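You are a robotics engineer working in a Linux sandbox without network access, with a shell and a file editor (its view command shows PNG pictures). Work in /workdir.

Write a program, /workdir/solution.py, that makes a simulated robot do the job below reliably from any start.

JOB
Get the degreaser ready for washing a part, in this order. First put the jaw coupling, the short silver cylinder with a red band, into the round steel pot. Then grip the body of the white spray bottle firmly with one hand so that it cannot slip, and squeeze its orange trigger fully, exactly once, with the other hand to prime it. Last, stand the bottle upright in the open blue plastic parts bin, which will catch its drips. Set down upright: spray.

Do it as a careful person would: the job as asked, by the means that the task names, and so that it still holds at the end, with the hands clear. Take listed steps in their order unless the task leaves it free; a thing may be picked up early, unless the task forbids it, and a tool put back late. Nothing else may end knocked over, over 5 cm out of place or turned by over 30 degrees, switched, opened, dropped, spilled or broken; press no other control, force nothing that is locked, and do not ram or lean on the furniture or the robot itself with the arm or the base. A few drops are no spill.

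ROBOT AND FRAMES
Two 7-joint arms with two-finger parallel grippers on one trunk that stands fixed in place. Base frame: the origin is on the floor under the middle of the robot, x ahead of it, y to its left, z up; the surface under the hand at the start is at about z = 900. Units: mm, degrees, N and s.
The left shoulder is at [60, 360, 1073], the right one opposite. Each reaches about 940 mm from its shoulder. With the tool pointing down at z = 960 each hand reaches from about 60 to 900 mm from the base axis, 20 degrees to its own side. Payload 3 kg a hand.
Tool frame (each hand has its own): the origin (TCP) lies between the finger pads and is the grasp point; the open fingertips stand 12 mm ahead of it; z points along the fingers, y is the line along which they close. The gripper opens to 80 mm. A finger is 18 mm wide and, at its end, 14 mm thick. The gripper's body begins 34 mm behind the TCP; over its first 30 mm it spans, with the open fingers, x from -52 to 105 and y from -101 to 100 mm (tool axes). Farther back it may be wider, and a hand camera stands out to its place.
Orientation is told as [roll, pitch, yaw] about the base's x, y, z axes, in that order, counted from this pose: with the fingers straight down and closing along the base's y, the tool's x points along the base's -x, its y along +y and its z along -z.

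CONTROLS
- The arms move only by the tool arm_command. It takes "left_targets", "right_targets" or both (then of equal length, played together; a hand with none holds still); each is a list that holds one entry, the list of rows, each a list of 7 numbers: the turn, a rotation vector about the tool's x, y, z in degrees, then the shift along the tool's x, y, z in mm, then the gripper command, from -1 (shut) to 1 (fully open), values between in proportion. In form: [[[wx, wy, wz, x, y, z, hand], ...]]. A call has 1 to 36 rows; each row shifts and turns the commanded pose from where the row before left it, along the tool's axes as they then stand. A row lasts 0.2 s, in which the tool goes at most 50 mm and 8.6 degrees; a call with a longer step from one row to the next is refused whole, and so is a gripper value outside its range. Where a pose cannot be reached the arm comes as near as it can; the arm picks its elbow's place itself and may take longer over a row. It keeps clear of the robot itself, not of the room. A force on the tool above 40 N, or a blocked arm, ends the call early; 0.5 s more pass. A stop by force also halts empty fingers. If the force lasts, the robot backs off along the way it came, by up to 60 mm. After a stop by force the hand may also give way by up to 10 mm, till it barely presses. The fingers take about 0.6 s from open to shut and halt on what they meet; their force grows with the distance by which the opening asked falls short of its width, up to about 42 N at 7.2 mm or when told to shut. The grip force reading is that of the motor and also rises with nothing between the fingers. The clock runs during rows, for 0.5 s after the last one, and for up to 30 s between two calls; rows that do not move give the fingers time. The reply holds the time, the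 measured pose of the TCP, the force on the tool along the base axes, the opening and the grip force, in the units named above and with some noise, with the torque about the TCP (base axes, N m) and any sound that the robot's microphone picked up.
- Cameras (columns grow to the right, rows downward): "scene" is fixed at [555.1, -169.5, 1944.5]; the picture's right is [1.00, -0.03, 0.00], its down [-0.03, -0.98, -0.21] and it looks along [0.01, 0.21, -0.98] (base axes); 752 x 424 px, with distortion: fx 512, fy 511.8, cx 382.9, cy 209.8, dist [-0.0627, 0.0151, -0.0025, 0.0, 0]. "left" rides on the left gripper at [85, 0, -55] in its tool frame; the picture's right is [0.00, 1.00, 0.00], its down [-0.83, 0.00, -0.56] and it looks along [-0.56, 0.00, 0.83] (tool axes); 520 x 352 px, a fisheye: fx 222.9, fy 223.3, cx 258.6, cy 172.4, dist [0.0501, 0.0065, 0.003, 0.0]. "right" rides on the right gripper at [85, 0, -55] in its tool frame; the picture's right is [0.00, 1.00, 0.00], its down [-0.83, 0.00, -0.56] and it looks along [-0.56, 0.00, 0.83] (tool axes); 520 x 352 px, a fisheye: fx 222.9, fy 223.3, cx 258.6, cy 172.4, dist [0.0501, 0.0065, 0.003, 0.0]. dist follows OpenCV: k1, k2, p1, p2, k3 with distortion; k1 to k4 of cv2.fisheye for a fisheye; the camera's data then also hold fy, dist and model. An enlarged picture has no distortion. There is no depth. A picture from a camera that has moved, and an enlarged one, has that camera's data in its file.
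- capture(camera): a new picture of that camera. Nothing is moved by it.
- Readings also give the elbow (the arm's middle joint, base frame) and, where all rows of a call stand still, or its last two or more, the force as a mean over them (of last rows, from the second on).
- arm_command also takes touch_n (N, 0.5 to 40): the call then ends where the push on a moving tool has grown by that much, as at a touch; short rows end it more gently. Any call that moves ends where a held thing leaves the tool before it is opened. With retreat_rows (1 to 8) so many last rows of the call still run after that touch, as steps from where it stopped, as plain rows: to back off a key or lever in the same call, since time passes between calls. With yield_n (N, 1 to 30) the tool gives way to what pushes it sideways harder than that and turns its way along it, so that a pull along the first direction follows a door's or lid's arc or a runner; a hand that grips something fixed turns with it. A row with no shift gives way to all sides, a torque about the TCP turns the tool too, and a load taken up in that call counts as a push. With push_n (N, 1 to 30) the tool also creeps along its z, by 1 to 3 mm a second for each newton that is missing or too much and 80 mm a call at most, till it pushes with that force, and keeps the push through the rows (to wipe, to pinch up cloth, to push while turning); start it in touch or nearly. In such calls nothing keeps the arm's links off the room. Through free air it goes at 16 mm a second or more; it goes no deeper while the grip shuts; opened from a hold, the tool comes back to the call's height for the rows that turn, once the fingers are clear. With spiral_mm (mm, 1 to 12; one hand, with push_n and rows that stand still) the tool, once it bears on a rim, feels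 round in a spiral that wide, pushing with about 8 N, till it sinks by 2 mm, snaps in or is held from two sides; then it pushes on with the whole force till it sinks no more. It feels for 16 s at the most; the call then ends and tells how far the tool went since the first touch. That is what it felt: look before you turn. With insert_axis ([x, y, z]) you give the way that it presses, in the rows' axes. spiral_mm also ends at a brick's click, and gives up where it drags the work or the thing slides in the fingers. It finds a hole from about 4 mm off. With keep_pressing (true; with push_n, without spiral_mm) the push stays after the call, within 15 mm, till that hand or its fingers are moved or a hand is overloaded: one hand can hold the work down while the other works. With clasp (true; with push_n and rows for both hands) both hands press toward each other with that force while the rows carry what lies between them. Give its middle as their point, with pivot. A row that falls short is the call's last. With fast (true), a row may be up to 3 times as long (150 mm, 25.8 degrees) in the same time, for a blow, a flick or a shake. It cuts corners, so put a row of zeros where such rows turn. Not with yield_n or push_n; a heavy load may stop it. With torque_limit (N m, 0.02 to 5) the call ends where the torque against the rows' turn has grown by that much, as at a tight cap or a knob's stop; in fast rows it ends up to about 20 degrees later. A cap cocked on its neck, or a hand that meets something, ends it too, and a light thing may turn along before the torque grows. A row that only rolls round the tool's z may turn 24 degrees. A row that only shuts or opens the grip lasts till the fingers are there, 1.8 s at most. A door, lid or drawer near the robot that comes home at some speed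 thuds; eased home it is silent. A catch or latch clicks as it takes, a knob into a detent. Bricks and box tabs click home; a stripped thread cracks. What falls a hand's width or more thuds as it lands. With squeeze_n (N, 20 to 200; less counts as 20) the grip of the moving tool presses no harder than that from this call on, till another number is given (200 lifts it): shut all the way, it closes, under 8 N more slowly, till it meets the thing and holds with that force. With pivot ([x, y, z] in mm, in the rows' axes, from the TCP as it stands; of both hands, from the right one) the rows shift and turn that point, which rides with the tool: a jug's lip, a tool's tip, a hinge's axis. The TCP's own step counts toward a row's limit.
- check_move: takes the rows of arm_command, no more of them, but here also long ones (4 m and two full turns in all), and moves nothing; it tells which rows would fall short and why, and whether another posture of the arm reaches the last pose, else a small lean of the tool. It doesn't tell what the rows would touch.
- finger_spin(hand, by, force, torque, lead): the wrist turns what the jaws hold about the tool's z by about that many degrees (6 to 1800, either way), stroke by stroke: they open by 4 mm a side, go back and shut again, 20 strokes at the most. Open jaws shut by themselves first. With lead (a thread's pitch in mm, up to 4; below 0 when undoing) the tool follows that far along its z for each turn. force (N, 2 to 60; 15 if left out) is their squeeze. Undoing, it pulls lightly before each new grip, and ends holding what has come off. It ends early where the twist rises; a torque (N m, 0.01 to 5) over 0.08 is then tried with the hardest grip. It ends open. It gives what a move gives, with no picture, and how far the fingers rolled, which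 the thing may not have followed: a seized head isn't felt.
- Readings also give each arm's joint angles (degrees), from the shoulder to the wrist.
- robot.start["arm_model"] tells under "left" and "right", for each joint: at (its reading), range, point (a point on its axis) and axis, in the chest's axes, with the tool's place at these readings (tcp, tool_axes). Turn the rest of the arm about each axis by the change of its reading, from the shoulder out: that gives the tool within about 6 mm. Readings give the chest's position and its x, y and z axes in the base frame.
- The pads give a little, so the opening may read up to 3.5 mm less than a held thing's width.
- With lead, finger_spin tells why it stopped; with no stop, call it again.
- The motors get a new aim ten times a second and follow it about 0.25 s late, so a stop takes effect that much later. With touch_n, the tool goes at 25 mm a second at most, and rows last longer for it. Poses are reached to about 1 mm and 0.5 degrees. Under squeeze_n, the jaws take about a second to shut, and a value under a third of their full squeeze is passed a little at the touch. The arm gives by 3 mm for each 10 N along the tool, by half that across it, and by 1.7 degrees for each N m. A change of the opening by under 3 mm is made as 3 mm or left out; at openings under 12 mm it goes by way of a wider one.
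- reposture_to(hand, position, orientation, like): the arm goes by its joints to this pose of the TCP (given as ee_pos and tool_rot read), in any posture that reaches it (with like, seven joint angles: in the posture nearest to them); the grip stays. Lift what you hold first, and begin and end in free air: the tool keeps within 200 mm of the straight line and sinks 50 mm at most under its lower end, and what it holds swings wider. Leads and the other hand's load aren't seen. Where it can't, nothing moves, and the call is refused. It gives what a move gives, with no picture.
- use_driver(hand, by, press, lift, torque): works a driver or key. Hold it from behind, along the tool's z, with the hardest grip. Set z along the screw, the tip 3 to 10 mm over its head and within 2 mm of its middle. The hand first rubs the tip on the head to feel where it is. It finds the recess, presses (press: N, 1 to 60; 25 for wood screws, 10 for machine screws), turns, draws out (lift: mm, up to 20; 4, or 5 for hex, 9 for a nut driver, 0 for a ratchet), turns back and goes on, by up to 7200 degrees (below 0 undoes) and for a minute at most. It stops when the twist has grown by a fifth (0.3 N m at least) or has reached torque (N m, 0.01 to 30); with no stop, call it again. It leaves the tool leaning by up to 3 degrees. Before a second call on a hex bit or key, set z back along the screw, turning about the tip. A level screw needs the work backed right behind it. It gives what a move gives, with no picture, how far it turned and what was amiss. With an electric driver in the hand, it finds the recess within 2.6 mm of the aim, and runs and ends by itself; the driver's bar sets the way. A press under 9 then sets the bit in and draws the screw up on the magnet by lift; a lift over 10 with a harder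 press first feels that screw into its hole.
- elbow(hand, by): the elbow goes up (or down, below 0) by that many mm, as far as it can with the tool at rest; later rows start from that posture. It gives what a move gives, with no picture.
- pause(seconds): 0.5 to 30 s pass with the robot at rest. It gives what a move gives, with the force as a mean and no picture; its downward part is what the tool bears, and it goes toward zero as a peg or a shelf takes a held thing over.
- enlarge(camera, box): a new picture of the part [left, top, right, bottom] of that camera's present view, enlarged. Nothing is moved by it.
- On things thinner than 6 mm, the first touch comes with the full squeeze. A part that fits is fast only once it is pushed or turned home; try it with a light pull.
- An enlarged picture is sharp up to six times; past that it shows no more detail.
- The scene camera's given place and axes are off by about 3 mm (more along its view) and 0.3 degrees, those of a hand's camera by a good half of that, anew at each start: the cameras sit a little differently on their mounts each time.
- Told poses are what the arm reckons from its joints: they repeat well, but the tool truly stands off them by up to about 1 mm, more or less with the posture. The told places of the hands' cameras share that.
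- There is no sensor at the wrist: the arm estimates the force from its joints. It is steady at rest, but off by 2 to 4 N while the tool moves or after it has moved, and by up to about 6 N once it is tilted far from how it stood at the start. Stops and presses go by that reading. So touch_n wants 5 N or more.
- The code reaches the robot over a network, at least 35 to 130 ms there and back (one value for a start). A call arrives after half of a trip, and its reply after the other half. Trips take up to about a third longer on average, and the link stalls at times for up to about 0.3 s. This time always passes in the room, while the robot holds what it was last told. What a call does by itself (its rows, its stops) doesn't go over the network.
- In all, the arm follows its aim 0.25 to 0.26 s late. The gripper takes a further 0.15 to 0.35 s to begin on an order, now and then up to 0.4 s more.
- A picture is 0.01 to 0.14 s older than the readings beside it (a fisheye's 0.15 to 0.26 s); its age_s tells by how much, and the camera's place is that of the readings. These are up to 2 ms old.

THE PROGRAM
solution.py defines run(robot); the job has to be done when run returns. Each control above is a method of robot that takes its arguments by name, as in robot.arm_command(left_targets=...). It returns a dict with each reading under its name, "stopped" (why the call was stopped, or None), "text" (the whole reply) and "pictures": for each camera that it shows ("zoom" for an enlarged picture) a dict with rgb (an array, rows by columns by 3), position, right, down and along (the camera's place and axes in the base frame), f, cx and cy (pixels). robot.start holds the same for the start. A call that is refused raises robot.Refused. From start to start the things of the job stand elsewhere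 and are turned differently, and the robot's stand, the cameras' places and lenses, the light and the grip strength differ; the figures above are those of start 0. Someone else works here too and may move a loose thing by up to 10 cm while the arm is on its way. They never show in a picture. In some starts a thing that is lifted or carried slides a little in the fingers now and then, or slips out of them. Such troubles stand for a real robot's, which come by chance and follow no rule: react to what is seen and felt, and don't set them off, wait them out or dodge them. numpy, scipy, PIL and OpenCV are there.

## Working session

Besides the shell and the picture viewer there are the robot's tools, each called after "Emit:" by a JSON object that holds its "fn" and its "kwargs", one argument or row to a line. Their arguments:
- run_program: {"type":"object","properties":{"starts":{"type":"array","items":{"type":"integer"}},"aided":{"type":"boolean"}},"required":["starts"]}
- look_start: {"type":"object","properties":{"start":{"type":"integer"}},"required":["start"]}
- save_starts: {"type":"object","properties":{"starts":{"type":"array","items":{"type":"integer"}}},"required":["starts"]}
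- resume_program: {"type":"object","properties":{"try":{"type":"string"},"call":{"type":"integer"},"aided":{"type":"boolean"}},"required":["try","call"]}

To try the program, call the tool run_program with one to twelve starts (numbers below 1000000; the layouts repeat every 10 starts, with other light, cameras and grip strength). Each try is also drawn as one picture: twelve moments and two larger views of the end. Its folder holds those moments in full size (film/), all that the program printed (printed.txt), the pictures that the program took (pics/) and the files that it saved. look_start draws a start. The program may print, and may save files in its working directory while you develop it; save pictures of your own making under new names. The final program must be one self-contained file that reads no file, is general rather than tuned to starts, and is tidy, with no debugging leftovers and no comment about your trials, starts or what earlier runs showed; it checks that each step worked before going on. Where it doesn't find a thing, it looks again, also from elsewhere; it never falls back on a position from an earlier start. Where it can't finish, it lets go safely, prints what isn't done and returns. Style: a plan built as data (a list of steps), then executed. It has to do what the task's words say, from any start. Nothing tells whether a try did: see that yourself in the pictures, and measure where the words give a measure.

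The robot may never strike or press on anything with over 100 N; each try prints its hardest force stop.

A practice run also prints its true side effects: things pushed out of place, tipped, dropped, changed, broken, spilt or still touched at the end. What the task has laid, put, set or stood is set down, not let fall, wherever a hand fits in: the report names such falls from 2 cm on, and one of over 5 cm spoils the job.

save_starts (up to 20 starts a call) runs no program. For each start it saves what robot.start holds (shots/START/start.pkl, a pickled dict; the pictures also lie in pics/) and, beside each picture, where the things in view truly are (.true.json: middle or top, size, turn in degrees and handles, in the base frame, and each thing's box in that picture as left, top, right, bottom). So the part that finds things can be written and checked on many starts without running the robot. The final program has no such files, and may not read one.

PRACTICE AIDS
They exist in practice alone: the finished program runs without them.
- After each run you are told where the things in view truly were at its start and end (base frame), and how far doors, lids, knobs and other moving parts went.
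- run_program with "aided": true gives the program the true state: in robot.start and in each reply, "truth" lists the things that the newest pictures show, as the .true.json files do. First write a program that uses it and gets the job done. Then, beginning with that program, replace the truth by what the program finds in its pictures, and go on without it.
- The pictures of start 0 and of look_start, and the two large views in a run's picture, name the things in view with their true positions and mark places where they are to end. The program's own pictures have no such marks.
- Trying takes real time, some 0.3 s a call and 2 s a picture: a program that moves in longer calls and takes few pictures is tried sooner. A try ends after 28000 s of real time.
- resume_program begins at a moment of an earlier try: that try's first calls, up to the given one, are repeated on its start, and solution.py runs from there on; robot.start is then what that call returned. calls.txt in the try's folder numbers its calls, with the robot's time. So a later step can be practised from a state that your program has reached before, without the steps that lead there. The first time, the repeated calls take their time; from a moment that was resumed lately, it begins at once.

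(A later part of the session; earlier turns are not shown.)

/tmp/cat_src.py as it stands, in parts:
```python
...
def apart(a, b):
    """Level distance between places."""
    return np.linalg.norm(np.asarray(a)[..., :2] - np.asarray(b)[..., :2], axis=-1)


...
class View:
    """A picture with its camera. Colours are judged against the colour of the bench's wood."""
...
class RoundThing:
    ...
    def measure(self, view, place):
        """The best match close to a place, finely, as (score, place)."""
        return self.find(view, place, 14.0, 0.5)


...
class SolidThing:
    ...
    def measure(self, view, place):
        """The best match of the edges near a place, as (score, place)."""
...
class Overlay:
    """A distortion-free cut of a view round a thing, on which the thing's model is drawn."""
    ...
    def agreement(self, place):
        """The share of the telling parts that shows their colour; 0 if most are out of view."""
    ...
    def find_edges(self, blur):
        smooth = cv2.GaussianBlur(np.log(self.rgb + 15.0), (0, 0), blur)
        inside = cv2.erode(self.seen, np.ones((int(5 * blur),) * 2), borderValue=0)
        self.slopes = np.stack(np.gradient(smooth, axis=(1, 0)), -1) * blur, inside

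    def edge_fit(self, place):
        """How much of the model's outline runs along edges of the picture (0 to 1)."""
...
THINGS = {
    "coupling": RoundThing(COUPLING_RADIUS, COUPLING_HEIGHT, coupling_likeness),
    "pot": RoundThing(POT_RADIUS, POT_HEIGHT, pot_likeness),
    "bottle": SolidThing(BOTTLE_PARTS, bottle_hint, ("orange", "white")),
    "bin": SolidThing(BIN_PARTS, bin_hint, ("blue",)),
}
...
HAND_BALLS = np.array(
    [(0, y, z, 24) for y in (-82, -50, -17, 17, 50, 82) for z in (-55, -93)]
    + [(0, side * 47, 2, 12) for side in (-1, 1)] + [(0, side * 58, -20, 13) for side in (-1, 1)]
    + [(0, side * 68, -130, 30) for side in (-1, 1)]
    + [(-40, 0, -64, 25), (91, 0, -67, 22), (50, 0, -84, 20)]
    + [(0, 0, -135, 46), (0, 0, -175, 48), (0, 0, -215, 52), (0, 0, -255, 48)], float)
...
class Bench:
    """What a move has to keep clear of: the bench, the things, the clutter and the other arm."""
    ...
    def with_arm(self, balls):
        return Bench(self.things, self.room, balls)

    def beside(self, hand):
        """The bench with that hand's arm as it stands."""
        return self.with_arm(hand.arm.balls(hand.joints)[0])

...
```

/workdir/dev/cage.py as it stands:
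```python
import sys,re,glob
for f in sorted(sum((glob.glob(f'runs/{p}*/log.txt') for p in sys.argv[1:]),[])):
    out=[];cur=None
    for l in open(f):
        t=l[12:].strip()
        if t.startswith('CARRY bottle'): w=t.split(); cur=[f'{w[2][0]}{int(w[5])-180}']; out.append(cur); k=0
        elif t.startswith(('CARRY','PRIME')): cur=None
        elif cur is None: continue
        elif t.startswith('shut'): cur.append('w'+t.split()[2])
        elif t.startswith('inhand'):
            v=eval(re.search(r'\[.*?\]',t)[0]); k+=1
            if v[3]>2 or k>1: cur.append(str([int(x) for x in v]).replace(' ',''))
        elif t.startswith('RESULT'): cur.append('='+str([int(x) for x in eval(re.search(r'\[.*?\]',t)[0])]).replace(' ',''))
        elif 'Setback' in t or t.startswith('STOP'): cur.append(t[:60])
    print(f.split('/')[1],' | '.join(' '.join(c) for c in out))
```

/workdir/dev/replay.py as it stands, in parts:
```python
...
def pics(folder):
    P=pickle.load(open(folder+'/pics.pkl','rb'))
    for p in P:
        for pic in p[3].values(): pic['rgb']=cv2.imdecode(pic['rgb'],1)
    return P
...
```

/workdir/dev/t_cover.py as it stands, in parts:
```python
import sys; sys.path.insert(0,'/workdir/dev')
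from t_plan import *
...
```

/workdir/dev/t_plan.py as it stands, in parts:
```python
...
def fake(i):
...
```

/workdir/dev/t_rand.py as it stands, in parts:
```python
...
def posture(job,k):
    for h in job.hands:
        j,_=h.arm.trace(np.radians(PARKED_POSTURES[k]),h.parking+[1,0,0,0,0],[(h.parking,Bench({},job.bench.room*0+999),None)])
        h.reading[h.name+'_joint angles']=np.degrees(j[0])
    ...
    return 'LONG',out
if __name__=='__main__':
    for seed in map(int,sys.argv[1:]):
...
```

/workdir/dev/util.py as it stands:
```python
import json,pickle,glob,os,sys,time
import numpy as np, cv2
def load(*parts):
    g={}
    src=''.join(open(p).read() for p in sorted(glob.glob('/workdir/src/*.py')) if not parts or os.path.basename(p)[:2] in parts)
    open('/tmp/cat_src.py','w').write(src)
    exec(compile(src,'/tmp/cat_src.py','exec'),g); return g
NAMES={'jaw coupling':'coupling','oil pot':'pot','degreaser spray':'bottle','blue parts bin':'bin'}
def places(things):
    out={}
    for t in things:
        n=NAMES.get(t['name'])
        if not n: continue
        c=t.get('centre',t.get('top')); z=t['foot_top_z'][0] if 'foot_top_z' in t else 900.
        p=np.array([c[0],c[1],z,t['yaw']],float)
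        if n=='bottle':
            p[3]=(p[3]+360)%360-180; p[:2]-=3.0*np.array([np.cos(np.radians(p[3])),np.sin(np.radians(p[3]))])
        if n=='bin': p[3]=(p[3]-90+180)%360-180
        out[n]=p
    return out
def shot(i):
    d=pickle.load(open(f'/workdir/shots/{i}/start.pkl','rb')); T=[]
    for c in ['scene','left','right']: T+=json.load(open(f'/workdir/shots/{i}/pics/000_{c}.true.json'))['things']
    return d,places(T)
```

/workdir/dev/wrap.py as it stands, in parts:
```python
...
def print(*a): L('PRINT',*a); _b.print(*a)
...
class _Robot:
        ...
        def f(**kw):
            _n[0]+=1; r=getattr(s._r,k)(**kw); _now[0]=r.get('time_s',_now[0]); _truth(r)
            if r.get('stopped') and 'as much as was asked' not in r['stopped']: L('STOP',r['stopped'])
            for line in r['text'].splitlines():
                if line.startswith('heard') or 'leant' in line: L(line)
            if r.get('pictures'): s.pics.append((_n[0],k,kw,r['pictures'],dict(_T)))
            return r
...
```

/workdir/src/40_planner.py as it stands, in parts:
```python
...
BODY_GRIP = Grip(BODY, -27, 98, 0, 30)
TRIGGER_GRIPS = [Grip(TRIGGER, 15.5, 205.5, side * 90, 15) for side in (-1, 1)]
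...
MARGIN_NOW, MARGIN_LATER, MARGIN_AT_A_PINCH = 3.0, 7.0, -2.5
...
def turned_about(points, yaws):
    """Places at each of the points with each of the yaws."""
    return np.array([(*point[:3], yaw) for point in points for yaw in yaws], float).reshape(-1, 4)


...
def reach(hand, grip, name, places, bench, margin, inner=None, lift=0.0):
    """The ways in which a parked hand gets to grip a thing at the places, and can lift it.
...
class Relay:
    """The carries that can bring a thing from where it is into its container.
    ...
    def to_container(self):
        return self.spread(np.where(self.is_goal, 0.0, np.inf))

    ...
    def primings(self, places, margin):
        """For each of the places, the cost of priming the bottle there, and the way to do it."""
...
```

```bash
cd /workdir; cat > dev/scores.py <<'EOF'
# scores.py <run> : edge score and colour agreement of every tracking picture of the bottle
import sys,re,glob,pickle,collections
sys.path.insert(0,'/workdir/dev')
from util import *
from multiprocessing import Pool
g=load('00','10'); globals().update({k:v for k,v in g.items() if not k.startswith('__')})
def job(folder):
    P={n:(pics,T) for n,k,kw,pics,T in pickle.load(open(folder+'/pics.pkl','rb')) if k=='capture'}
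    cur=None;k=0;out=[]
    for l in open(folder+'/log.txt'):
        t=l[12:].strip()
        if t.startswith('PRIME'): cur='hold';k=0
        elif t.startswith('CARRY'): w=t.split(); cur=w[3]+(str(abs(int(w[5])-180)) if w[3]=='neck' else '');k=0
        elif t.startswith('shut') and cur=='hold': cur='trig';k=0
        elif t.startswith('shut'): k=10
        elif t.startswith('track') and t.split()[2]=='bottle':
            n=int(l[1:4]); hand=t.split()[1]
            if n in P and hand in P[n][0] and 'bottle' in P[n][1] and P[n][1]['bottle_tilt']<3:
                pic=dict(P[n][0][hand]); pic['rgb']=cv2.imdecode(pic['rgb'],1)
                v=View(pic); true=P[n][1]['bottle']; th=THINGS['bottle']
                s,p=th.measure(v,true+[1,1,0,1]); a=Overlay(th,v,p,300).agreement(p)
                o=Overlay(th,v,p,400); o.find_edges(3.0); s3=o.edge_fit(p)
                # the same where nothing stands
                wrong=true+np.append(np.random.default_rng(n).choice([-1,1],2)*25.,[0,0])
                sw,pw=th.measure(v,wrong); aw=Overlay(th,v,pw,300).agreement(pw)
                o=Overlay(th,v,pw,400); o.find_edges(3.0); sw3=o.edge_fit(pw)
                out.append((f'{cur} {min(k,10):02d}',s,s3,a,sw,sw3,aw,float(apart(p,true)),folder[-7:],n))
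            k+=1
    return out
if __name__=='__main__':
    F=sorted(sum((glob.glob(f'runs/{p}*') for p in sys.argv[1:]),[]))
    R=sum(Pool(8).map(job,F),[]); pickle.dump(R,open('/tmp/scores.pkl','wb'))
    D=collections.defaultdict(list)
    for r in R: D[r[0]].append(r[1:8])
    for k in sorted(D):
        e=np.array(D[k]); f=lambda c:f'{e[:,c].min():.2f}/{np.median(e[:,c]):.2f}'; h=lambda c:f'{np.median(e[:,c]):.2f}/{e[:,c].max():.2f}'
        print(f'{k:12s} n {len(e):3d} edge {f(0)} blur3 {f(1)} colour {f(2)} | wrong edge {h(3)} blur3 {h(4)} colour {h(5)} | err {e[:,6].max():.1f}')
EOF
nproc; time python dev/scores.py 026
```

```text
2
hold 00      n  11 edge 0.47/0.54 blur3 0.45/0.56 colour 0.62/0.79 | wrong edge 0.18/0.58 blur3 0.21/0.60 colour 0.08/0.86 | err 5.4
hold 01      n  11 edge 0.46/0.52 blur3 0.43/0.51 colour 0.52/0.66 | wrong edge 0.17/0.38 blur3 0.21/0.49 colour 0.16/0.28 | err 5.4
hold 02      n  11 edge 0.43/0.51 blur3 0.46/0.52 colour 0.02/0.21 | wrong edge 0.15/0.25 blur3 0.18/0.30 colour 0.01/0.09 | err 6.9
hold 03      n  11 edge 0.43/0.47 blur3 0.43/0.51 colour 0.00/0.00 | wrong edge 0.14/0.30 blur3 0.16/0.35 colour 0.00/0.05 | err 4.2
hold 04      n  11 edge 0.44/0.49 blur3 0.41/0.52 colour 0.00/0.00 | wrong edge 0.13/0.38 blur3 0.14/0.40 colour 0.00/0.00 | err 4.9
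neck0 00     n   8 edge 0.52/0.54 blur3 0.56/0.60 colour 0.61/0.66 | wrong edge 0.16/0.25 blur3 0.22/0.35 colour 0.00/0.08 | err 2.6
neck0 01     n   8 edge 0.47/0.52 blur3 0.50/0.58 colour 0.34/0.41 | wrong edge 0.21/0.50 blur3 0.27/0.57 colour 0.00/0.51 | err 2.7
neck0 02     n   8 edge 0.45/0.50 blur3 0.53/0.58 colour 0.00/0.00 | wrong edge 0.22/0.45 blur3 0.28/0.56 colour 0.00/0.00 | err 2.8
neck0 03     n   8 edge 0.40/0.45 blur3 0.49/0.55 colour 0.00/0.00 | wrong edge 0.17/0.25 blur3 0.22/0.33 colour 0.00/0.00 | err 3.0
neck0 04     n   8 edge 0.28/0.40 blur3 0.43/0.51 colour 0.00/0.00 | wrong edge 0.14/0.19 blur3 0.20/0.22 colour 0.00/0.00 | err 5.5
neck0 10     n   3 edge 0.57/0.58 blur3 0.61/0.61 colour 0.70/0.72 | wrong edge 0.58/0.62 blur3 0.62/0.64 colour 0.73/0.76 | err 2.6
neck104 00   n   3 edge 0.38/0.38 blur3 0.50/0.50 colour 0.76/0.76 | wrong edge 0.16/0.16 blur3 0.20/0.21 colour 0.22/0.23 | err 2.4
neck104 01   n   3 edge 0.37/0.38 blur3 0.50/0.50 colour 0.79/0.79 | wrong edge 0.15/0.21 blur3 0.20/0.29 colour 0.14/0.31 | err 2.8
neck104 02   n   3 edge 0.32/0.32 blur3 0.45/0.45 colour 0.82/0.82 | wrong edge 0.16/0.19 blur3 0.23/0.26 colour 0.14/0.16 | err 3.1
neck104 03   n   3 edge 0.27/0.28 blur3 0.37/0.38 colour 0.84/0.85 | wrong edge 0.15/0.15 blur3 0.21/0.21 colour 0.23/0.23 | err 4.0
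neck104 04   n   2 edge 0.22/0.22 blur3 0.29/0.30 colour 0.85/0.85 | wrong edge 0.19/0.25 blur3 0.22/0.25 colour 0.03/0.07 | err 4.4
neck27 00    n  33 edge 0.48/0.55 blur3 0.53/0.59 colour 0.79/0.89 | wrong edge 0.23/0.62 blur3 0.30/0.66 colour 0.53/0.90 | err 5.4
neck27 01    n  33 edge 0.45/0.55 blur3 0.50/0.57 colour 0.76/0.89 | wrong edge 0.16/0.56 blur3 0.23/0.59 colour 0.02/0.91 | err 6.4
neck27 02    n  33 edge 0.44/0.56 blur3 0.50/0.62 colour 0.75/0.92 | wrong edge 0.19/0.56 blur3 0.25/0.64 colour 0.15/0.93 | err 4.3
neck27 03    n  33 edge 0.36/0.50 blur3 0.42/0.59 colour 0.66/0.90 | wrong edge 0.18/0.54 blur3 0.22/0.62 colour 0.09/0.91 | err 4.2
neck27 04    n  33 edge 0.20/0.38 blur3 0.27/0.51 colour 0.01/0.73 | wrong edge 0.18/0.37 blur3 0.23/0.44 colour 0.00/0.50 | err 5.9
neck27 10    n  31 edge 0.49/0.55 blur3 0.51/0.56 colour 0.79/0.87 | wrong edge 0.18/0.64 blur3 0.22/0.67 colour 0.09/0.89 | err 4.8
neck60 00    n   1 edge 0.56/0.56 blur3 0.60/0.60 colour 0.86/0.86 | wrong edge 0.19/0.19 blur3 0.23/0.23 colour 0.26/0.26 | err 3.3
neck60 01    n   1 edge 0.56/0.56 blur3 0.61/0.61 colour 0.86/0.86 | wrong edge 0.21/0.21 blur3 0.26/0.26 colour 0.25/0.25 | err 2.2
neck60 02    n   1 edge 0.56/0.56 blur3 0.63/0.63 colour 0.88/0.88 | wrong edge 0.24/0.24 blur3 0.31/0.31 colour 0.19/0.19 | err 2.2
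neck60 03    n   1 edge 0.55/0.55 blur3 0.62/0.62 colour 0.88/0.88 | wrong edge 0.53/0.53 blur3 0.62/0.62 colour 0.89/0.89 | err 2.0
neck60 04    n   1 edge 0.46/0.46 blur3 0.57/0.57 colour 0.87/0.87 | wrong edge 0.22/0.22 blur3 0.32/0.32 colour 0.00/0.00 | err 2.2
neck60 10    n   1 edge 0.59/0.59 blur3 0.65/0.65 colour 0.80/0.80 | wrong edge 0.15/0.15 blur3 0.22/0.22 colour 0.17/0.17 | err 2.6
neck88 00    n   7 edge 0.37/0.51 blur3 0.49/0.54 colour 0.77/0.82 | wrong edge 0.16/0.50 blur3 0.22/0.63 colour 0.15/0.82 | err 4.9
neck88 01    n   7 edge 0.38/0.49 blur3 0.48/0.53 colour 0.81/0.81 | wrong edge 0.19/0.29 blur3 0.24/0.35 colour 0.17/0.38 | err 4.2
neck88 02    n   7 edge 0.32/0.42 blur3 0.42/0.53 colour 0.82/0.84 | wrong edge 0.18/0.24 blur3 0.25/0.30 colour 0.20/0.64 | err 4.1
neck88 03    n   7 edge 0.29/0.38 blur3 0.39/0.46 colour 0.82/0.84 | wrong edge 0.14/0.47 blur3 0.17/0.25 colour 0.01/0.25 | err 4.4
neck88 04    n   7 edge 0.20/0.34 blur3 0.26/0.38 colour 0.71/0.85 | wrong edge 0.14/0.22 blur3 0.18/0.37 colour 0.00/0.34 | err 3.9
neck88 10    n   4 edge 0.50/0.52 blur3 0.52/0.60 colour 0.78/0.81 | wrong edge 0.19/0.28 blur3 0.25/0.32 colour 0.24/0.41 | err 4.9
trig 00      n  11 edge 0.43/0.50 blur3 0.48/0.56 colour 0.73/0.83 | wrong edge 0.17/0.48 blur3 0.23/0.58 colour 0.26/0.83 | err 5.6
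trig 01      n  11 edge 0.43/0.50 blur3 0.48/0.56 colour 0.76/0.83 | wrong edge 0.19/0.22 blur3 0.25/0.29 colour 0.31/0.39 | err 4.3
trig 02      n  11 edge 0.48/0.51 blur3 0.52/0.55 colour 0.70/0.79 | wrong edge 0.18/0.20 blur3 0.23/0.26 colour 0.23/0.47 | err 4.2
trig 03      n  11 edge 0.41/0.51 blur3 0.46/0.51 colour 0.50/0.62 | wrong edge 0.17/0.23 blur3 0.22/0.28 colour 0.17/0.33 | err 5.2
trig 04      n  11 edge 0.35/0.42 blur3 0.36/0.43 colour 0.21/0.30 | wrong edge 0.18/0.22 blur3 0.23/0.26 colour 0.05/0.22 | err 3.7
real	2m32.893s
user	4m7.537s
sys	0m22.419s
```

```bash
cd /workdir; ls runs | cut -c1-3 | uniq -c | tr '\n' ' '; echo; python dev/cage.py 022 023 024 025 026 | grep -oE "[lr]-?[0-9]+ w[0-9.]+" | awk '{k=$1; sub(/^[lr]-?/,"",k); w=substr($2,2); a[k]=a[k]" "w} END{for(k in a) print k": "a[k]}'; for s in 52 56 57 37; do echo == $s; grep -A14 "neck turn 180" runs/026_start$s/log.txt | grep -E "CARRY|feel|inhand|shut|track" | tail -6 | cut -c1-150; done
```

```text
      1 002       1 003       1 004       1 005       1 006       6 007       4 008       2 009       7 010      12 011       1 012      12 013       1 014       1 015      12 016       1 017       1 018      12 019       1 020      12 021       3 022      12 023      12 024       4 025      12 026 
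0:  16.3 16.6 16.6 16.6 16.8 16.6 16.8 23.5 24.0 24.2 24.8 17.5
27:  16.3 15.8 16.0 15.9 15.4 16.1 15.8 15.8 15.8 15.8 15.6 16.3 16.3 15.9 15.9 15.9 15.9 15.9 15.9 16.6 15.9 15.9 15.9 16.3 15.9 16.3 16.3 15.9 16.3 15.8 14.9 15.8 15.8 16.1 16.3 15.6 22.2 16.6 16.4 16.8 16.6
60:  14.9 15.4 14.3 14.4 15.5 15.2 14.4 14.8 14.8 15.4 14.4 14.4 14.0 14.9 14.2 14.2 13.9 13.9 14.3 14.3 14.0 15.0 14.3 13.8 14.2 14.5 15.0 14.7 14.1 14.5 14.5 14.6 14.5 15.7 14.4 15.0 14.7 14.2 15.0
88:  15.2 14.5 14.8 15.9
90:  14.6 15.4 16.5 17.1 15.7 16.5 16.0 14.3 14.0 14.5 16.4 15.8 16.1 16.3 15.0 15.1 15.3 15.2 15.2 14.8 15.4 15.9 15.9 15.1 14.0 14.8 14.0 14.4 14.4 15.1 16.1 17.1 15.9 14.5 14.8 15.0 15.7 15.8 15.4 15.4 16.2 15.7 16.2 15.7 16.2 15.4 16.1 14.2 14.9 16.0 15.7 15.1 16.6 16.3 14.4 14.8 14.8 14.4 14.4 15.6 15.2 18.0 16.4 15.2 17.6 19.8 14.5 14.8 15.1 14.5 14.8 15.1 15.4 15.4 14.4 14.4 14.8 15.1 15.8 15.1 14.8 15.4 14.9 14.9 13.9 14.2 15.0 15.7 15.7 16.4 15.4 15.4 15.0 15.0 15.1 14.5 14.6 15.8 15.7 14.4 14.5 15.1 14.1 14.6 15.0 14.5 15.0 14.6 15.1 15.4 16.2 14.6 15.5 15.5 14.8 15.8 15.1 15.1 15.8 15.1 15.5
104:  15.7 15.4 15.1 15.1 16.0 15.7 15.2 14.4 15.5 15.2 15.9 15.2 14.1 15.2 15.4 15.4 14.5 14.8 14.8 14.5 14.5 15.1 15.2 14.7 15.0 15.1 14.4 14.5 14.4 14.6
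== 52
[123   190] track right bottle True [816.0, -145.0, 900.0, 81.0] err [-1.4, -2.1, 0.0, 0.5] tilt 0 tcp z 1096.7
[126   192] track right bottle True [816.0, -145.0, 900.0, 80.0] err [-1.1, -1.7, 0.0, 0.2] tilt 0 tcp z 1097.1
[127   195] feel right left 0.4 z 1096.8 w 64.0 [0.0, 0.0, -1.0]
[129   196] track right bottle True [816.0, -144.0, 900.0, 80.0] err [-1.1, -0.9, 0.0, 0.2] tilt 0 tcp z 1096.8
[130   199]   inhand [12.0, 0.0, -62.0, 0.0] z 1097.1 w 23.5
[130   199] shut right 23.5 36.8
== 56
[ 58   107] track right bottle True [718.0, 124.0, 900.0, 2.0] err [-0.5, 2.0, 0.0, -0.5] tilt 0 tcp z 1096.6
[ 61   110] track right bottle True [719.0, 124.0, 900.0, 3.0] err [0.1, 2.0, 0.0, -0.1] tilt 0 tcp z 1097.4
[ 62   112] feel right left 0.6 z 1096.9 w 63.9 [-5.3, 6.0, -0.5]
[ 64   113] track right bottle True [723.0, 123.0, 900.0, 3.0] err [2.0, 1.4, 0.0, -0.4] tilt 1 tcp z 1096.8
[ 65   116]   inhand [11.0, 0.0, -62.0, 1.0] z 1097.1 w 24.8
[ 65   116] shut right 24.8 30.8
== 57
[184   286] track left bottle True [522.0, 68.0, 900.0, -99.0] err [-1.3, -2.5, 0.0, 0.6] tilt 0 tcp z 1097.1
[185   289] feel left left 2.1 z 1098.1 w 63.5 [-0.4, 3.8, 3.5]
[187   290] track left bottle True [522.0, 63.0, 900.0, -100.0] err [-1.3, -5.2, 0.0, 0.2] tilt 1 tcp z 1098.1
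[188   293]   inhand [14.0, 0.0, -63.0, 1.0] z 1098.2 w 17.5
[188   293] shut left 17.5 29.8
[198   315] feel left left 9.5 z 1102.5 w 17.3 [-0.6, -1.7, 0.9]
== 37
[161   264] track left bottle True [525.0, 74.0, 900.0, -95.0] err [-0.4, 0.9, 0.0, 0.4] tilt 0 tcp z 1097.0
[162   266] feel left left 1.4 z 1097.1 w 64.1 [2.8, 4.7, 0.0]
[164   268] track left bottle True [524.0, 73.0, 900.0, -95.0] err [-1.0, 0.4, 0.0, -0.3] tilt 0 tcp z 1097.1
[165   270]   inhand [15.0, -0.0, -63.0, 0.0] z 1097.7 w 16.8
[165   270] shut left 16.8 44.8
[175   293] feel left left 8.9 z 1101.8 w 16.6 [4.5, 0.5, 0.7]
```

```bash
cd /workdir; grep -E "CARRY|PRIME|STOP|heard|Setback|False|survey bottle" runs/026_start26/log.txt | cut -c1-150 | head -40; cat dev/t_plan.py; cat dev/t_rand.py; cat /tmp/exp2.py
```

```text
[ 11    10] survey bottle [716.0, 120.0, 900.0, 4.0] err [-2.8, -2.0, 0.0, 0.7] tilt 0
[ 11    10] CARRY coupling right coupling turn 0 tilt 90 over 0 [769.0, -248.0, 900.0, 15.0] -> [521.0, -26.0, 906.0, 45.0] pot
[ 49    73] survey bottle [716.0, 120.0, 900.0, 4.0] err [-3.2, -2.3, 0.0, 0.7] tilt 0
[ 49    73] CARRY bottle right neck turn 180 tilt 180 over 150 [716.0, 120.0, 900.0, 4.0] -> [750.0, -15.0, 900.0, -40.0] None
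[ 86   156] survey bottle [751.0, -19.0, 900.0, -37.0] err [-3.0, -1.8, 0.0, -2.5] tilt 0
[ 86   156] CARRY bottle left neck turn 153 tilt 180 over 150 [751.0, -19.0, 900.0, -37.0] -> [795.0, 165.0, 900.0, -40.0] None
[124   236] survey bottle [792.0, 160.0, 900.0, -34.0] err [-2.1, -2.0, 0.0, -0.8] tilt 0
[124   236] CARRY bottle left neck turn 153 tilt 180 over 150 [792.0, 160.0, 900.0, -34.0] -> [750.0, -15.0, 900.0, -40.0] None
[159   308] survey bottle [751.0, -24.0, 900.0, -31.0] err [0.2, -2.3, 0.0, -0.3] tilt 0
[159   308] CARRY bottle left neck turn 153 tilt 180 over 150 [751.0, -24.0, 900.0, -31.0] -> [750.0, -15.0, 900.0, -40.0] None
[195   382] survey bottle [752.0, -21.0, 900.0, -35.0] err [1.1, -2.8, 0.0, -0.1] tilt 0
[195   382] CARRY bottle left neck turn 153 tilt 180 over 150 [752.0, -21.0, 900.0, -35.0] -> [750.0, -15.0, 900.0, -40.0] None
[231   455] survey bottle [750.0, -22.0, 900.0, -35.0] err [0.3, -2.7, 0.0, -0.1] tilt 0
[231   455] CARRY bottle left neck turn 153 tilt 180 over 150 [750.0, -22.0, 900.0, -35.0] -> [750.0, -15.0, 900.0, -40.0] None
[266   527] survey bottle [752.0, -24.0, 900.0, -32.0] err [0.3, -3.3, 0.0, -0.2] tilt 0
[266   527] CARRY bottle left neck turn 153 tilt 180 over 150 [752.0, -24.0, 900.0, -32.0] -> [750.0, -15.0, 900.0, -40.0] None
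[302   596] survey bottle [752.0, -22.0, 900.0, -35.0] err [1.4, -3.8, 0.0, 0.8] tilt 0
[302   596] CARRY bottle left neck turn 153 tilt 180 over 150 [752.0, -22.0, 900.0, -35.0] -> [750.0, -15.0, 900.0, -40.0] None
[338   664] survey bottle [751.0, -22.0, 900.0, -35.0] err [1.2, -3.2, 0.0, 0.5] tilt 0
[338   664] CARRY bottle left neck turn 153 tilt 180 over 150 [751.0, -22.0, 900.0, -35.0] -> [750.0, -15.0, 900.0, -40.0] None
[373   731] survey bottle [752.0, -21.0, 900.0, -34.0] err [0.8, -2.8, 0.0, 0.1] tilt 0
[373   731] CARRY bottle left neck turn 153 tilt 180 over 150 [752.0, -21.0, 900.0, -34.0] -> [750.0, -15.0, 900.0, -40.0] None
[408   798] survey bottle [751.0, -23.0, 900.0, -32.0] err [0.5, -3.0, 0.0, 0.1] tilt 0
[408   798] CARRY bottle left neck turn 153 tilt 180 over 150 [751.0, -23.0, 900.0, -32.0] -> [750.0, -15.0, 900.0, -40.0] None
[444   870] survey bottle [750.0, -22.0, 900.0, -35.0] err [0.2, -3.3, 0.0, 0.3] tilt 0
[444   870] CARRY bottle left neck turn 153 tilt 180 over 150 [750.0, -22.0, 900.0, -35.0] -> [750.0, -15.0, 900.0, -40.0] None
[480   942] survey bottle [753.0, -19.0, 900.0, -35.0] err [0.4, -2.5, 0.0, 0.7] tilt 0
[480   942] CARRY bottle left neck turn 153 tilt 180 over 150 [753.0, -19.0, 900.0, -35.0] -> [750.0, -15.0, 900.0, -40.0] None
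[516  1015] survey bottle [750.0, -22.0, 900.0, -34.0] err [0.7, -3.2, 0.0, 0.6] tilt 0
[516  1015] CARRY bottle left neck turn 153 tilt 180 over 150 [750.0, -22.0, 900.0, -34.0] -> [750.0, -15.0, 900.0, -40.0] None
[552  1088] survey bottle [751.0, -21.0, 900.0, -34.0] err [0.3, -2.9, 0.0, -0.2] tilt 0
[552  1088] CARRY bottle left neck turn 153 tilt 180 over 150 [751.0, -21.0, 900.0, -34.0] -> [750.0, -15.0, 900.0, -40.0] None
[588  1161] survey bottle [754.0, -19.0, 900.0, -37.0] err [1.0, -2.9, 0.0, 0.3] tilt 0
[588  1161] CARRY bottle left neck turn 153 tilt 180 over 150 [754.0, -19.0, 900.0, -37.0] -> [750.0, -15.0, 900.0, -40.0] None
[624  1230] survey bottle [751.0, -23.0, 900.0, -32.0] err [0.4, -3.4, 0.0, -0.3] tilt 0
[624  1230] CARRY bottle left neck turn 153 tilt 180 over 150 [751.0, -23.0, 900.0, -32.0] -> [750.0, -15.0, 900.0, -40.0] None
[660  1298] survey bottle [752.0, -21.0, 900.0, -34.0] err [0.3, -2.8, 0.0, 0.3] tilt 0
[660  1298] CARRY bottle left neck turn 153 tilt 180 over 150 [752.0, -21.0, 900.0, -34.0] -> [750.0, -15.0, 900.0, -40.0] None
[695  1370] survey bottle [752.0, -20.0, 900.0, -35.0] err [0.7, -2.3, 0.0, 0.8] tilt 0
[695  1370] CARRY bottle left neck turn 153 tilt 180 over 150 [752.0, -20.0, 900.0, -35.0] -> [750.0, -15.0, 900.0, -40.0] None
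import sys; sys.path.insert(0,'dev')
from util import *
g=load(); globals().update(g)
class R: pass
def fake(i):
    d,T=shot(i); r=R(); r.start=d; job=Job(r)
    job.bench=Bench.mapped(T,[View(p) for p in d['pictures'].values()])
    # the start pictures are partly hidden by the arms: use true clutter instead
    th=[]
    for c in ['scene','left','right']: th+=json.load(open(f'/workdir/shots/{i}/pics/000_{c}.true.json'))['things']
    grid=plane_grid(BENCH_X,BENCH_Y,TABLE_Z,5.0); cl=np.zeros(grid.shape[:2],np.uint8)
    for t in th:
        if t['name'] not in NAMES and 'trigger' not in t['name'] and 'centre' in t: cl[apart(grid,t['centre'])<42]=1
    cl[grid[...,1]>390]=1
    job.bench.room=5*cv2.distanceTransform(1-cl,cv2.DIST_L2,5)
    for h in job.hands:
        empty=Bench({},job.bench.room*0+999)
        j,c=h.arm.trace(h.joints,h.pose,[(raised(h.pose,max(1290-h.pose[2],0)),empty,None),(h.parking,empty,None)])
        h.reading=dict(d); h.reading[h.name+'_joint angles']=np.degrees(j[0]); h.reading[h.name+'_ee_pos']=h.parking[:3]
    return job
def G(g): return f'{g.hand.name} {g.grip.part.name.split()[-1]} turn {g.grip.turn} tilt {g.grip.tilt} over {g.overhead:.0f}'
def say(a):
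    if type(a).__name__=='Carry': return f'carry {a.thing} {G(a.grasp)} {np.round(a.source)} -> {np.round(a.target)} {a.container}'
    return f'prime {G(a.hold)} | {G(a.squeeze)}'
if __name__=='__main__':
  for i in map(int,sys.argv[1:]):
    job=fake(i); print('== start',i,{k:np.round(v).tolist() for k,v in job.bench.things.items()})
    steps=list(PLAN)
    for n in range(8):
        while steps and steps[0].is_done(job): steps.pop(0)
        if not steps: break
        t=time.time()
        try: a=steps[0].next_action(job)
        except Setback as e: print('  ',e); break
        if a is None: print('   NO PLAN'); break
        print('  ',say(a),round(time.time()-t,1),'s')
        if type(a).__name__=='Carry':
            job.bench.things[a.thing]=a.target
            if a.container=='pot': job.potted=True; del job.bench.things['coupling']
        else: job.primed=True
import sys; sys.path.insert(0,'dev')
from t_plan import *
def posture(job,k):
    for h in job.hands:
        j,_=h.arm.trace(np.radians(PARKED_POSTURES[k]),h.parking+[1,0,0,0,0],[(h.parking,Bench({},job.bench.room*0+999),None)])
        h.reading[h.name+'_joint angles']=np.degrees(j[0])
RAD={'coupling':26,'pot':50,'bottle':55,'bin':115}
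def fits(job,n,p):
    return job.bench.without(n).floor_room(p[None,:3])[0]>RAD[n]*(0.8 if n=='bin' else 1)+12
def make(seed):
    rng=np.random.default_rng(seed); job=fake(seed%10); T=job.bench.things
    if seed<1000:
        n=['bottle','bottle','coupling','pot','bin'][seed//10%5]
        for _ in range(100):
            p=T[n]+np.append(unit(rng.uniform(0,360))*rng.uniform(50,100),rng.uniform(-6,6))
            if fits(job,n,p): T[n]=p; break
    else:
        T.clear()
        for n,(x0,x1,y0,y1) in {'bin':(500,910,115,330),'bottle':(570,820,-220,125),'pot':(470,700,-200,325),'coupling':(630,775,-460,135)}.items():
            for _ in range(300):
                p=np.array([rng.uniform(x0,x1),rng.uniform(y0,y1),900,rng.uniform(-180,180)])
                if job.bench.floor_room(p[None,:3])[0]>RAD[n]+35: break
            T[n]=p
    return job
def solve(job):
    steps=list(PLAN); out=[]; k=0; fails=0; posture(job,0)
    for n in range(12):
        while steps and steps[0].is_done(job): steps.pop(0)
        if not steps: return 'OK',out
        a=steps[0].next_action(job)
        if a is None:
            fails+=1; k=(k+1)%3; out.append('~')
            if fails==3: return 'FAIL',out
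            posture(job,k); continue
        fails=0
        if type(a).__name__=='Carry':
            g=a.grasp.grip; job.bench.things[a.thing]=a.target
            out.append(f"{a.grasp.hand.name[0]}{'c' if a.thing=='coupling' else g.turn-180 if g.part is NECK else 'H'}{'>' if a.container else ''}")
            if a.container=='pot': job.potted=True; del job.bench.things['coupling']
        else: job.primed=True; out.append('P')
    return 'LONG',out
if __name__=='__main__':
    for seed in map(int,sys.argv[1:]):
        job=make(seed); d={k[:3]:np.round(v[[0,1,3]]).astype(int).tolist() for k,v in job.bench.things.items()}; t=time.time()
        r,out=solve(job); print(seed,r,' '.join(out),round(time.time()-t),d if r!='OK' else '',flush=True)

def _stress(robot):
    global LIFTS
    job=Job(robot); job.potted=True; rng=np.random.default_rng(int(robot.start['left_ee_pos'][0]*10+robot.start['right_ee_pos'][1]*10)%1000)
    for n in range(8):
        try:
            job.survey(); now=job.bench.things['bottle']; free=job.bench.without('bottle')
            if _T['bottle_tilt']>5: print('TIPPED'); return
            LIFTS=dict(LIFTS,bottle=(116.0,) if n%2 else (32.,70.,116.))
            opts=[(h,g) for h in job.hands for g in CARRYING_GRIPS['bottle']]
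            opts.sort(key=lambda o:-{104:2,88:0.1,60:0.7,27:0.3,0:0.3}[abs(o[1].turn-180)]+rng.uniform()); c=None
            for h,g in opts:
                ok=reach(h,g,'bottle',now[None],free.beside(h.other),3.0,lift=LIFTS['bottle'][0])
                if not len(ok[0]): continue
                for _ in range(12):
                    t=np.array([rng.uniform(560,820),np.clip(now[1]+rng.uniform(-200,200),-250,250),900,now[3]+rng.uniform(-40,40)])
                    if free.floor_room(t[None,:3])[0]<80: continue
                    if not len(reach(h,g,'bottle',t[None],free.beside(h.other),7.0,lift=32)[0]): continue
                    c=Carry('bottle',Grasp(h,g,ok[1][0]),now,t,None)
                    if workable(c,job.bench): break
                    c=None
                if c: break
            if not c: print('no grip'); return
            SKILLS[Carry](job,c); e=_T['bottle']-c.target
            L('RESULT',g.turn,np.round([*e[:2],wrap(e[3])]).tolist(),_T['bottle_tilt'])
        except (Setback,robot.Refused) as s: recover(job,s)
    job.survey()
_run=_stress
```

```bash
cd /workdir; cat > /tmp/f.py <<'EOF'
import sys; sys.path.insert(0,'dev')
from t_rand import *
np.set_printoptions(linewidth=200,suppress=True)
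for s in (6,9):
    job=fake(s); posture(job,0); del job.bench.things['coupling']
    r=Relay('bottle',job.hands,job.bench,True)
    c=r.primings(r.spots,MARGIN_LATER)[0].reshape(-1,18); t=r.to_container()[len(r.sources):len(r.sources)+len(r.spots)].reshape(-1,18)
    print(s,job.bench.things, r.primings(r.sources,MARGIN_NOW)[0])
    served=np.zeros(len(r.places),bool)
    for h,g,sv,ov,co in r.links:
        if (sv==0).any(): served[sv[np.isfinite(co[sv==0]).any(0)]]=True
    served=served[1:1+len(r.spots)].reshape(-1,18)
    print(' '*12,' '.join(f'{y:4d}' for y in range(-180,180,20)))
    for p,row,sv in zip(r.spots[::18],c,served):
        if np.isfinite(row).any(): print(f'{p[0]:5.0f} {p[1]:5.0f} ',' '.join((f'{x:3.0f}' if np.isfinite(x) else '  .')+('*' if v else ' ') for x,v in zip(row,sv)))
EOF
python /tmp/f.py
```

```text
6 {'pot': array([523., -22., 900.,  19.]), 'bottle': array([718.0041114 , 121.84299213, 900.        ,   3.        ]), 'bin': array([502., 312., 900., 102.])} [inf]
             -180 -160 -140 -120 -100  -80  -60  -40  -20    0   20   40   60   80  100  120  140  160
  480  -330    .    .    .    .    .*   .*   .*   .*   .*   .*   .*   .*   .   16   17    .    .    . 
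  480  -285    .    .    .    .    .*   .*   .*   .*   .*   .*   .*   .*   .*  16   17    .    .    . 
  750  -285    .    .    .    .    .    .*  19*   .*   .*   .*   .*   .    .    .    .    .    .    . 
  795  -240    .    .    .    .    .    .   21*   .*   .*   .*   .*   .    .    .    .    .    .    . 
  480  -150    .    .    .    .    .    .*   .*   .*   .*   .*   .*   .*   .*  17   16    .    .    . 
  660  -150    .    .    .    .   18    .*   .*   .*   .*  16*   .*   .*   .*   .    .    .    .    . 
  705  -150    .    .    .    .   19    .    .*   .*   .*   .*   .*   .*   .    .    .    .    .    . 
  840  -150    .    .    .    .    .    .    .    .*   .*   .*   .*   .    .   20    .    .    .    . 
  660  -105    .    .    .    .   18    .    .*   .*   .*   .*   .*   .*   .*   .    .    .    .    . 
  705  -105    .    .    .    .   17    .    .*   .*   .*   .*   .*   .*   .    .    .    .    .    . 
  750  -105    .    .    .    .   18    .    .*   .*   .*  21*   .*   .*   .   18    .    .    .    . 
  795  -105    .    .    .    .    .    .    .    .*   .*   .*   .*  18*   .    .    .    .    .    . 
  840  -105    .    .    .    .    .    .    .   17*  17*   .*   .*  17*   .   19    .    .    .    . 
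  705   -60    .    .    .    .   17    .    .*   .*   .*   .*   .*   .*   .   20    .    .    .    . 
  750   -60    .    .    .    .   18    .    .   18*   .*   .*   .*  17*   .   19    .    .    .    . 
  795   -60    .    .    .    .    .    .    .   17*   .*   .*   .*  17*   .*  20    .    .    .    . 
  840   -60    .    .    .    .    .    .    .   17*  17*   .*   .*  17*   .*   .    .    .    .    . 
  750   -15    .    .    .    .    .    .    .   17*   .*   .*   .*  16*   .*   .    .    .    .    . 
  795   -15    .    .    .    .    .    .    .   16*   .*   .*   .*  16*   .*   .    .    .    .    . 
  840   -15    .    .    .    .    .    .    .   17*   .*   .*   .*  17*   .*   .    .    .    .    . 
  660    30    .    .    .    .    .    .    .*   .*  19*   .*   .*   .*   .*   .    .    .    .    . 
  750    30    .    .    .    .    .    .    .   17*   .*   .*   .*  17*   .*   .    .    .    .    . 
  795    30    .    .    .    .    .    .    .   17*   .*   .*   .*  16*   .*   .    .    .    .    . 
  840    30    .    .    .    .    .    .    .   17*   .*   .*   .*  17*   .*   .    .    .    .    . 
  615    75    .    .    .    .    .    .    .*   .*   .*   .*   .*   .*   .*   .   21    .    .    . 
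  660    75    .    .    .    .    .    .    .*   .*   .*   .*   .*   .*   .*   .   18    .    .    . 
  705    75    .    .    .    .    .   19    .    .*   .*   .*   .*   .*   .*   .   17    .    .    . 
  750    75    .    .    .    .    .   19    .    .*   .*   .*   .*   .*   .*   .   18    .    .    . 
  795    75    .    .    .    .    .    .    .    .*   .*   .*   .*  17*   .*   .    .    .    .    . 
  840    75    .    .    .    .    .    .    .   17*   .*   .*  17*  17*   .*   .    .    .    .    . 
  615   120    .    .    .    .    .    .    .*   .*   .*   .*  19*   .*   .*   .   19    .    .    . 
  660   120    .    .    .    .    .   19    .*   .*   .*  19*  20*   .*   .*   .   17    .    .    . 
  705   120    .    .    .    .    .    .    .    .*   .*   .*   .*   .*   .*   .   18    .    .    . 
  795   120    .    .    .    .    .    .    .   18*   .*   .*   .*  19*   .*   .    .    .    .    . 
  840   120    .    .    .    .    .   19    .   18    .*   .*   .*  18*   .*   .    .    .    .    . 
  795   165    .    .    .    .    .    .    .   18*   .*   .*   .*   .*   .*   .    .    .    .    . 
  840   165    .    .    .    .    .    .    .    .    .*   .*   .*  20*   .*   .    .    .    .    . 
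  750   300    .    .    .    .    .    .    .    .    .*   .*   .*   .*  20*   .*   .    .    .    . 
9 {'pot': array([469., 163., 900.,  77.]), 'bottle': array([ 703.04557674, -118.52094453,  900.        ,   10.        ]), 'bin': array([ 675.,  209.,  900., -105.])} [inf]
             -180 -160 -140 -120 -100  -80  -60  -40  -20    0   20   40   60   80  100  120  140  160
  480  -330    .    .    .    .    .    .*   .*   .*   .*   .*   .*   .*   .   16   17    .    .    . 
  750  -285    .    .    .    .    .    .   19    .*   .*   .*   .*   .*   .    .    .    .    .    . 
  750  -240    .    .    .    .    .    .    .   17*   .*   .*   .*   .*   .    .    .    .    .    . 
  795  -240    .    .    .    .    .    .   21   17*   .*   .*   .*   .*   .    .    .    .    .    . 
  480  -195    .    .    .    .    .    .*   .*   .*   .*   .*   .*   .*   .*  17   16   21    .    . 
  750  -195    .    .    .    .    .    .    .   17*  17*   .*   .*   .*   .    .    .    .    .    . 
  795  -195    .    .    .    .    .    .    .   16*   .*   .*   .*   .*   .    .    .    .    .    . 
  840  -195    .    .    .    .    .    .    .   17*   .*   .*   .*   .*   .    .    .    .    .    . 
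  480  -150    .    .    .    .    .    .*   .*   .*   .*   .*   .*   .*   .*  19   16    .    .    . 
  525  -150    .    .    .    .    .    .*   .*   .*   .*   .*   .*   .*   .*  16    .    .    .    . 
  750  -150    .    .    .    .    .    .    .   17*   .*   .*   .*   .*   .*   .    .    .    .    . 
  795  -150    .    .    .    .    .    .    .    .*  17*   .*   .*   .*   .*   .    .    .    .    . 
  840  -150    .    .    .    .    .    .    .   16*  17*   .*   .*   .*   .*  20    .    .    .    . 
  480  -105    .    .    .    .    .    .*   .*   .*   .*   .*  19*   .*   .*  19*  16    .    .    . 
  525  -105    .    .    .    .    .    .*   .*  19*   .*   .*  18*   .*   .*  16*   .    .    .    . 
  570  -105    .    .    .    .    .    .    .*   .*   .*   .*  17*   .*   .*   .    .    .    .    . 
  615  -105    .    .    .    .    .    .    .*   .*  19*   .*   .*   .*   .*   .    .    .    .    . 
  660  -105    .    .    .    .    .    .    .    .*  17*  19*   .*   .*   .*   .    .    .    .    . 
  705  -105    .    .    .    .    .    .    .   18*  20*  19*   .*   .*   .*   .    .    .    .    . 
  750  -105    .    .    .    .   18    .    .    .*   .*  19*   .*   .*   .*  18    .    .    .    . 
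  795  -105    .    .    .    .    .    .    .    .*  20*   .*   .*  18*   .*   .    .    .    .    . 
  840  -105    .    .    .    .    .    .    .   17*   .*   .*   .*  17*   .*  19    .    .    .    . 
  480   -60    .    .    .    .    .    .*   .*   .*   .*   .*   .*  19*   .*  19*  16    .    .    . 
  525   -60    .    .    .    .    .    .*   .*   .*   .*   .*   .*   .*   .*  17*   .    .    .    . 
  615   -60    .    .    .    .    .    .    .*   .*  19*   .*   .*   .*   .*   .    .    .    .    . 
  660   -60    .    .    .    .    .    .    .*   .*  17*   .*   .*   .*   .*   .    .    .    .    . 
  705   -60    .    .    .    .    .    .    .    .*   .*  18*   .*   .*   .*  20    .    .    .    . 
  750   -60    .    .    .    .   19    .    .   19*   .*  17*   .*  17*   .*  19    .    .    .    . 
  795   -60    .    .    .    .    .    .    .    .*   .*  19*   .*  17*   .*  19    .    .    .    . 
  840   -60    .    .    .    .    .    .    .    .*   .*   .*   .*  17*   .*   .    .    .    .    . 
  480   -15    .    .    .    .    .    .*   .*   .*   .*   .*   .*   .*   .*  20*  15    .    .    . 
  525   -15    .    .    .    .    .    .*   .*   .*   .*   .*   .*   .*   .*   .*  16    .    .    . 
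  660   -15    .    .    .    .    .    .    .*   .*  19*   .*  16*   .*   .*   .    .    .    .    . 
  705   -15    .    .    .    .    .    .    .    .*   .*  17*   .*   .*   .*   .    .    .    .    . 
  750   -15    .    .    .    .    .    .    .    .*   .*  17*   .*  17*   .*   .    .    .    .    . 
  795   -15    .    .    .    .    .    .    .    .*   .*  22*   .*  16*   .*   .    .    .    .    . 
  840   -15    .    .    .    .    .    .    .    .*   .*   .*   .*  17*   .*   .    .    .    .    . 
  480    30    .    .    .    .    .    .*   .*   .*   .*   .*   .*   .*   .*   .*  16    .   17    . 
  525    30    .    .    .    .    .    .*   .*   .*   .*   .*   .*   .*   .*   .*   .    .   17    . 
  615    30    .    .    .    .    .    .    .*   .*   .*   .*  18*   .*   .*   .    .    .    .    . 
  795    30    .    .    .    .    .    .    .    .*   .*   .*   .*  17*   .*   .    .    .    .    . 
  840    30    .    .    .    .    .    .    .    .*   .*   .*   .*  17*   .*   .    .    .    .    . 
```

```bash
cd /workdir; cat > /tmp/f.py <<'EOF'
import sys; sys.path.insert(0,'dev')
from t_rand import *
np.set_printoptions(linewidth=200,suppress=True)
job=fake(6); del job.bench.things['coupling']
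job.bench.room=job.bench.room*0+999; 
bench=Bench({},job.bench.room)
yaws=np.arange(-130,135,5.)
for pt in [(750,-15),(795,-60),(700,-110),(720,120),(600,0)]:
  P=turned_about([np.array([*pt,900.])],yaws)
  print(pt,' '*10,''.join(f'{int(y):<4d}' for y in yaws[::4]))
  for k in range(3):
    posture(job,k)
    for holder,sq in (job.hands,job.hands[::-1]):
        held,ov,j,c=reach(holder,BODY_GRIP,'bottle',P,bench.beside(sq),3.0)
        row=np.array(['.']*len(P),dtype=object); row[held]='h'
        free=np.zeros(len(P),bool)
        balls=holder.arm.balls(j); balls[:,-len(HAND_BALLS):,3]-=3
        for grip in TRIGGER_GRIPS:
            free[reach(sq,grip,'bottle',P,bench,3.0)[0]]=True
        row[free&(row=='h')]='b'; row[free&(row=='.')]='s'
        for grip in TRIGGER_GRIPS:
            i=reach(sq,grip,'bottle',P[held],bench.with_arm(balls),3.0)[0]; row[held[i]]='#'
        print(f'  post {k} hold {holder.name[0]}     ',''.join(row))
EOF
python /tmp/f.py
```

```text
(750, -15)            -130-110-90 -70 -50 -30 -10 10  30  50  70  90  110 130 
  post 0 hold l      sssss#####hhhhhhhh#ssss#######hhhhbbbssssssssss......
  post 0 hold r      ......sssssssssbbbhhhhh#######ssss##hhhhhh######sssss
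  post 1 hold l      .....hhhhhhhhhhh.ssssssssssss.hhhhbbbs...............
  post 1 hold r      ..............ssss......sssssssssss.hhhhhhhhhhhh....s
  post 2 hold l      .....####hhhhhh####ssss#######h..........sssss......s
  post 2 hold r      s......ssss...........h#######sss####hhhhhh#####.....
(795, -60)            -130-110-90 -70 -50 -30 -10 10  30  50  70  90  110 130 
  post 0 hold l      sssssss##hhhhhhh###s#s######h.....ssssssssssss......s
  post 0 hold r      .....sssssssssss....hhhhhh#ssssss###hhhhh#####bssssss
  post 1 hold l      ..........hhhh..sssss#sss###hhhhhhbsss...............
  post 1 hold r      ..........ssssshhhhhhhh............hhhhhhhhhhhh.sssss
  post 2 hold l      ..ssss###hhhhh#####ssss#####hh....ss...ssssss......ss
  post 2 hold r      ......sssss...s....hhhhhhh###ssss###hhhhhh#####s....s
(700, -110)            -130-110-90 -70 -50 -30 -10 10  30  50  70  90  110 130 
  post 0 hold l      sss#####hhhhhhhhh#ssss#######hbbbbbssssssssss........
  post 0 hold r      ....sssssssbbbbbhhhhhh######sssssshhhhhhh####bbbbbsss
  post 1 hold l      ......hhhhhhh....sssssss...####hhh...................
  post 1 hold r      ............ssss..........sssss...hhhhhhhhhhhhhhhhss.
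  post 2 hold l      ...h###hhhhhhh###ssssss#####sss.........ssss.......ss
  post 2 hold r      .....ssss...........hh#####ssssss###hhhhhhh##hhhhh...
(720, 120)            -130-110-90 -70 -50 -30 -10 10  30  50  70  90  110 130 
  post 0 hold l      ssssbbbb#####hhhhh##sssss#####hhhhhhhbbbsssssssss....
  post 0 hold r      ........sssssssssssbbbbhh######ssss##hhhhhhhh####ssss
  post 1 hold l      sssshhhhhhhhhhhhhhh..................sssss...........
  post 1 hold r      ...................hhh####hh.ssss#ss......hh.........
  post 2 hold l      ....hhhh###hhhhhh####sssss####hhhh...s......sss......
  post 2 hold r      ss.......sssss........sss#####sssss####hhhhhhh###s...
(600, 0)            -130-110-90 -70 -50 -30 -10 10  30  50  70  90  110 130 
  post 0 hold l      bbbbbb####hhhhhh....ssss#######hbbbbbbbbbssssss......
  post 0 hold r      ......ssssssbbbbbbbbbh#######ssss....hhhhhh####bbbbbb
  post 1 hold l      hhhhhhhhhhhhhhhh....sssssssssssssss..................
  post 1 hold r      ..................sssssssssssssss....hhhhhhhhhhhhhhhh
  post 2 hold l      hhhhhhhh########hss#########sssssss.........sssssssss
  post 2 hold r      sssssssss.........sssssss#########ssh########hhhhhhhh
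```

```bash
cd /workdir; cat > dev/setdown.py <<'EOF'
import sys,re,glob,collections,numpy as np
D=collections.defaultdict(list)
for f in sorted(sum((glob.glob(f'runs/{p}*/log.txt') for p in sys.argv[1:]),[])):
    cur=None
    for l in open(f):
        t=l[12:].strip()
        if t.startswith('CARRY bottle'): w=t.split(); cur=(int(w[5])-180,np.array(eval(re.findall(r'\[.*?\]',t)[1])))
        elif 'Setback' in t: cur=None
        elif t.startswith('survey bottle') and cur:
            a,e=map(lambda s:np.array(eval(s)),re.findall(r'\[.*?\]',t)[:2]); d=a-e-cur[1]; y=np.radians(cur[1][3]+cur[0])
            D[cur[0]].append([d[0]*np.cos(y)+d[1]*np.sin(y),-d[0]*np.sin(y)+d[1]*np.cos(y),(d[3]+180)%360-180]); cur=None
for k in sorted(D):
    e=np.array(D[k]); print(k,len(e),'median',np.median(e,0).round(1),'min',e.min(0).round(1),'max',e.max(0).round(1))
EOF
python dev/setdown.py 022 023 024 025 026
```

```text
-104 10 median [-0.7 -0.9 -3.2] min [-2.5 -3.9 -6.4] max [ 1.   0.8 -1.7]
-90 77 median [-0.1 -0.5 -0.2] min [-3.1 -4.4 -3.5] max [3.5 8.  4.9]
-88 2 median [-0.6 -1.3  0.4] min [-2.5 -2.5  0.2] max [ 1.2 -0.1  0.6]
-60 27 median [3.6 0.2 2. ] min [ 0.3 -2.7 -0.5] max [9.2 1.9 4.3]
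-27 36 median [ 3.2 -0.   5.2] min [ 0.  -2.3 -1.4] max [13.1  6.1 22.5]
0 8 median [ 3.9  0.3 -0.8] min [ 1.8 -1.3 -5.7] max [5.  2.1 8. ]
27 5 median [ 3.7 -1.2 -8.1] min [  3.2  -3.8 -13.2] max [5.4 5.1 1. ]
60 12 median [ 3.3 -1.  -2.1] min [-0.6 -2.9 -3.9] max [6.6 1.8 3.2]
88 2 median [ 1.  -0.4  1.1] min [ 0.8 -1.6  1.1] max [1.1 0.8 1.2]
90 44 median [0.5 0.  0.1] min [-2.6 -2.5 -1.3] max [2.4 2.  4. ]
104 19 median [1.6 0.7 4. ] min [-1.6 -2.2  2.6] max [8.8 2.5 5.4]
```

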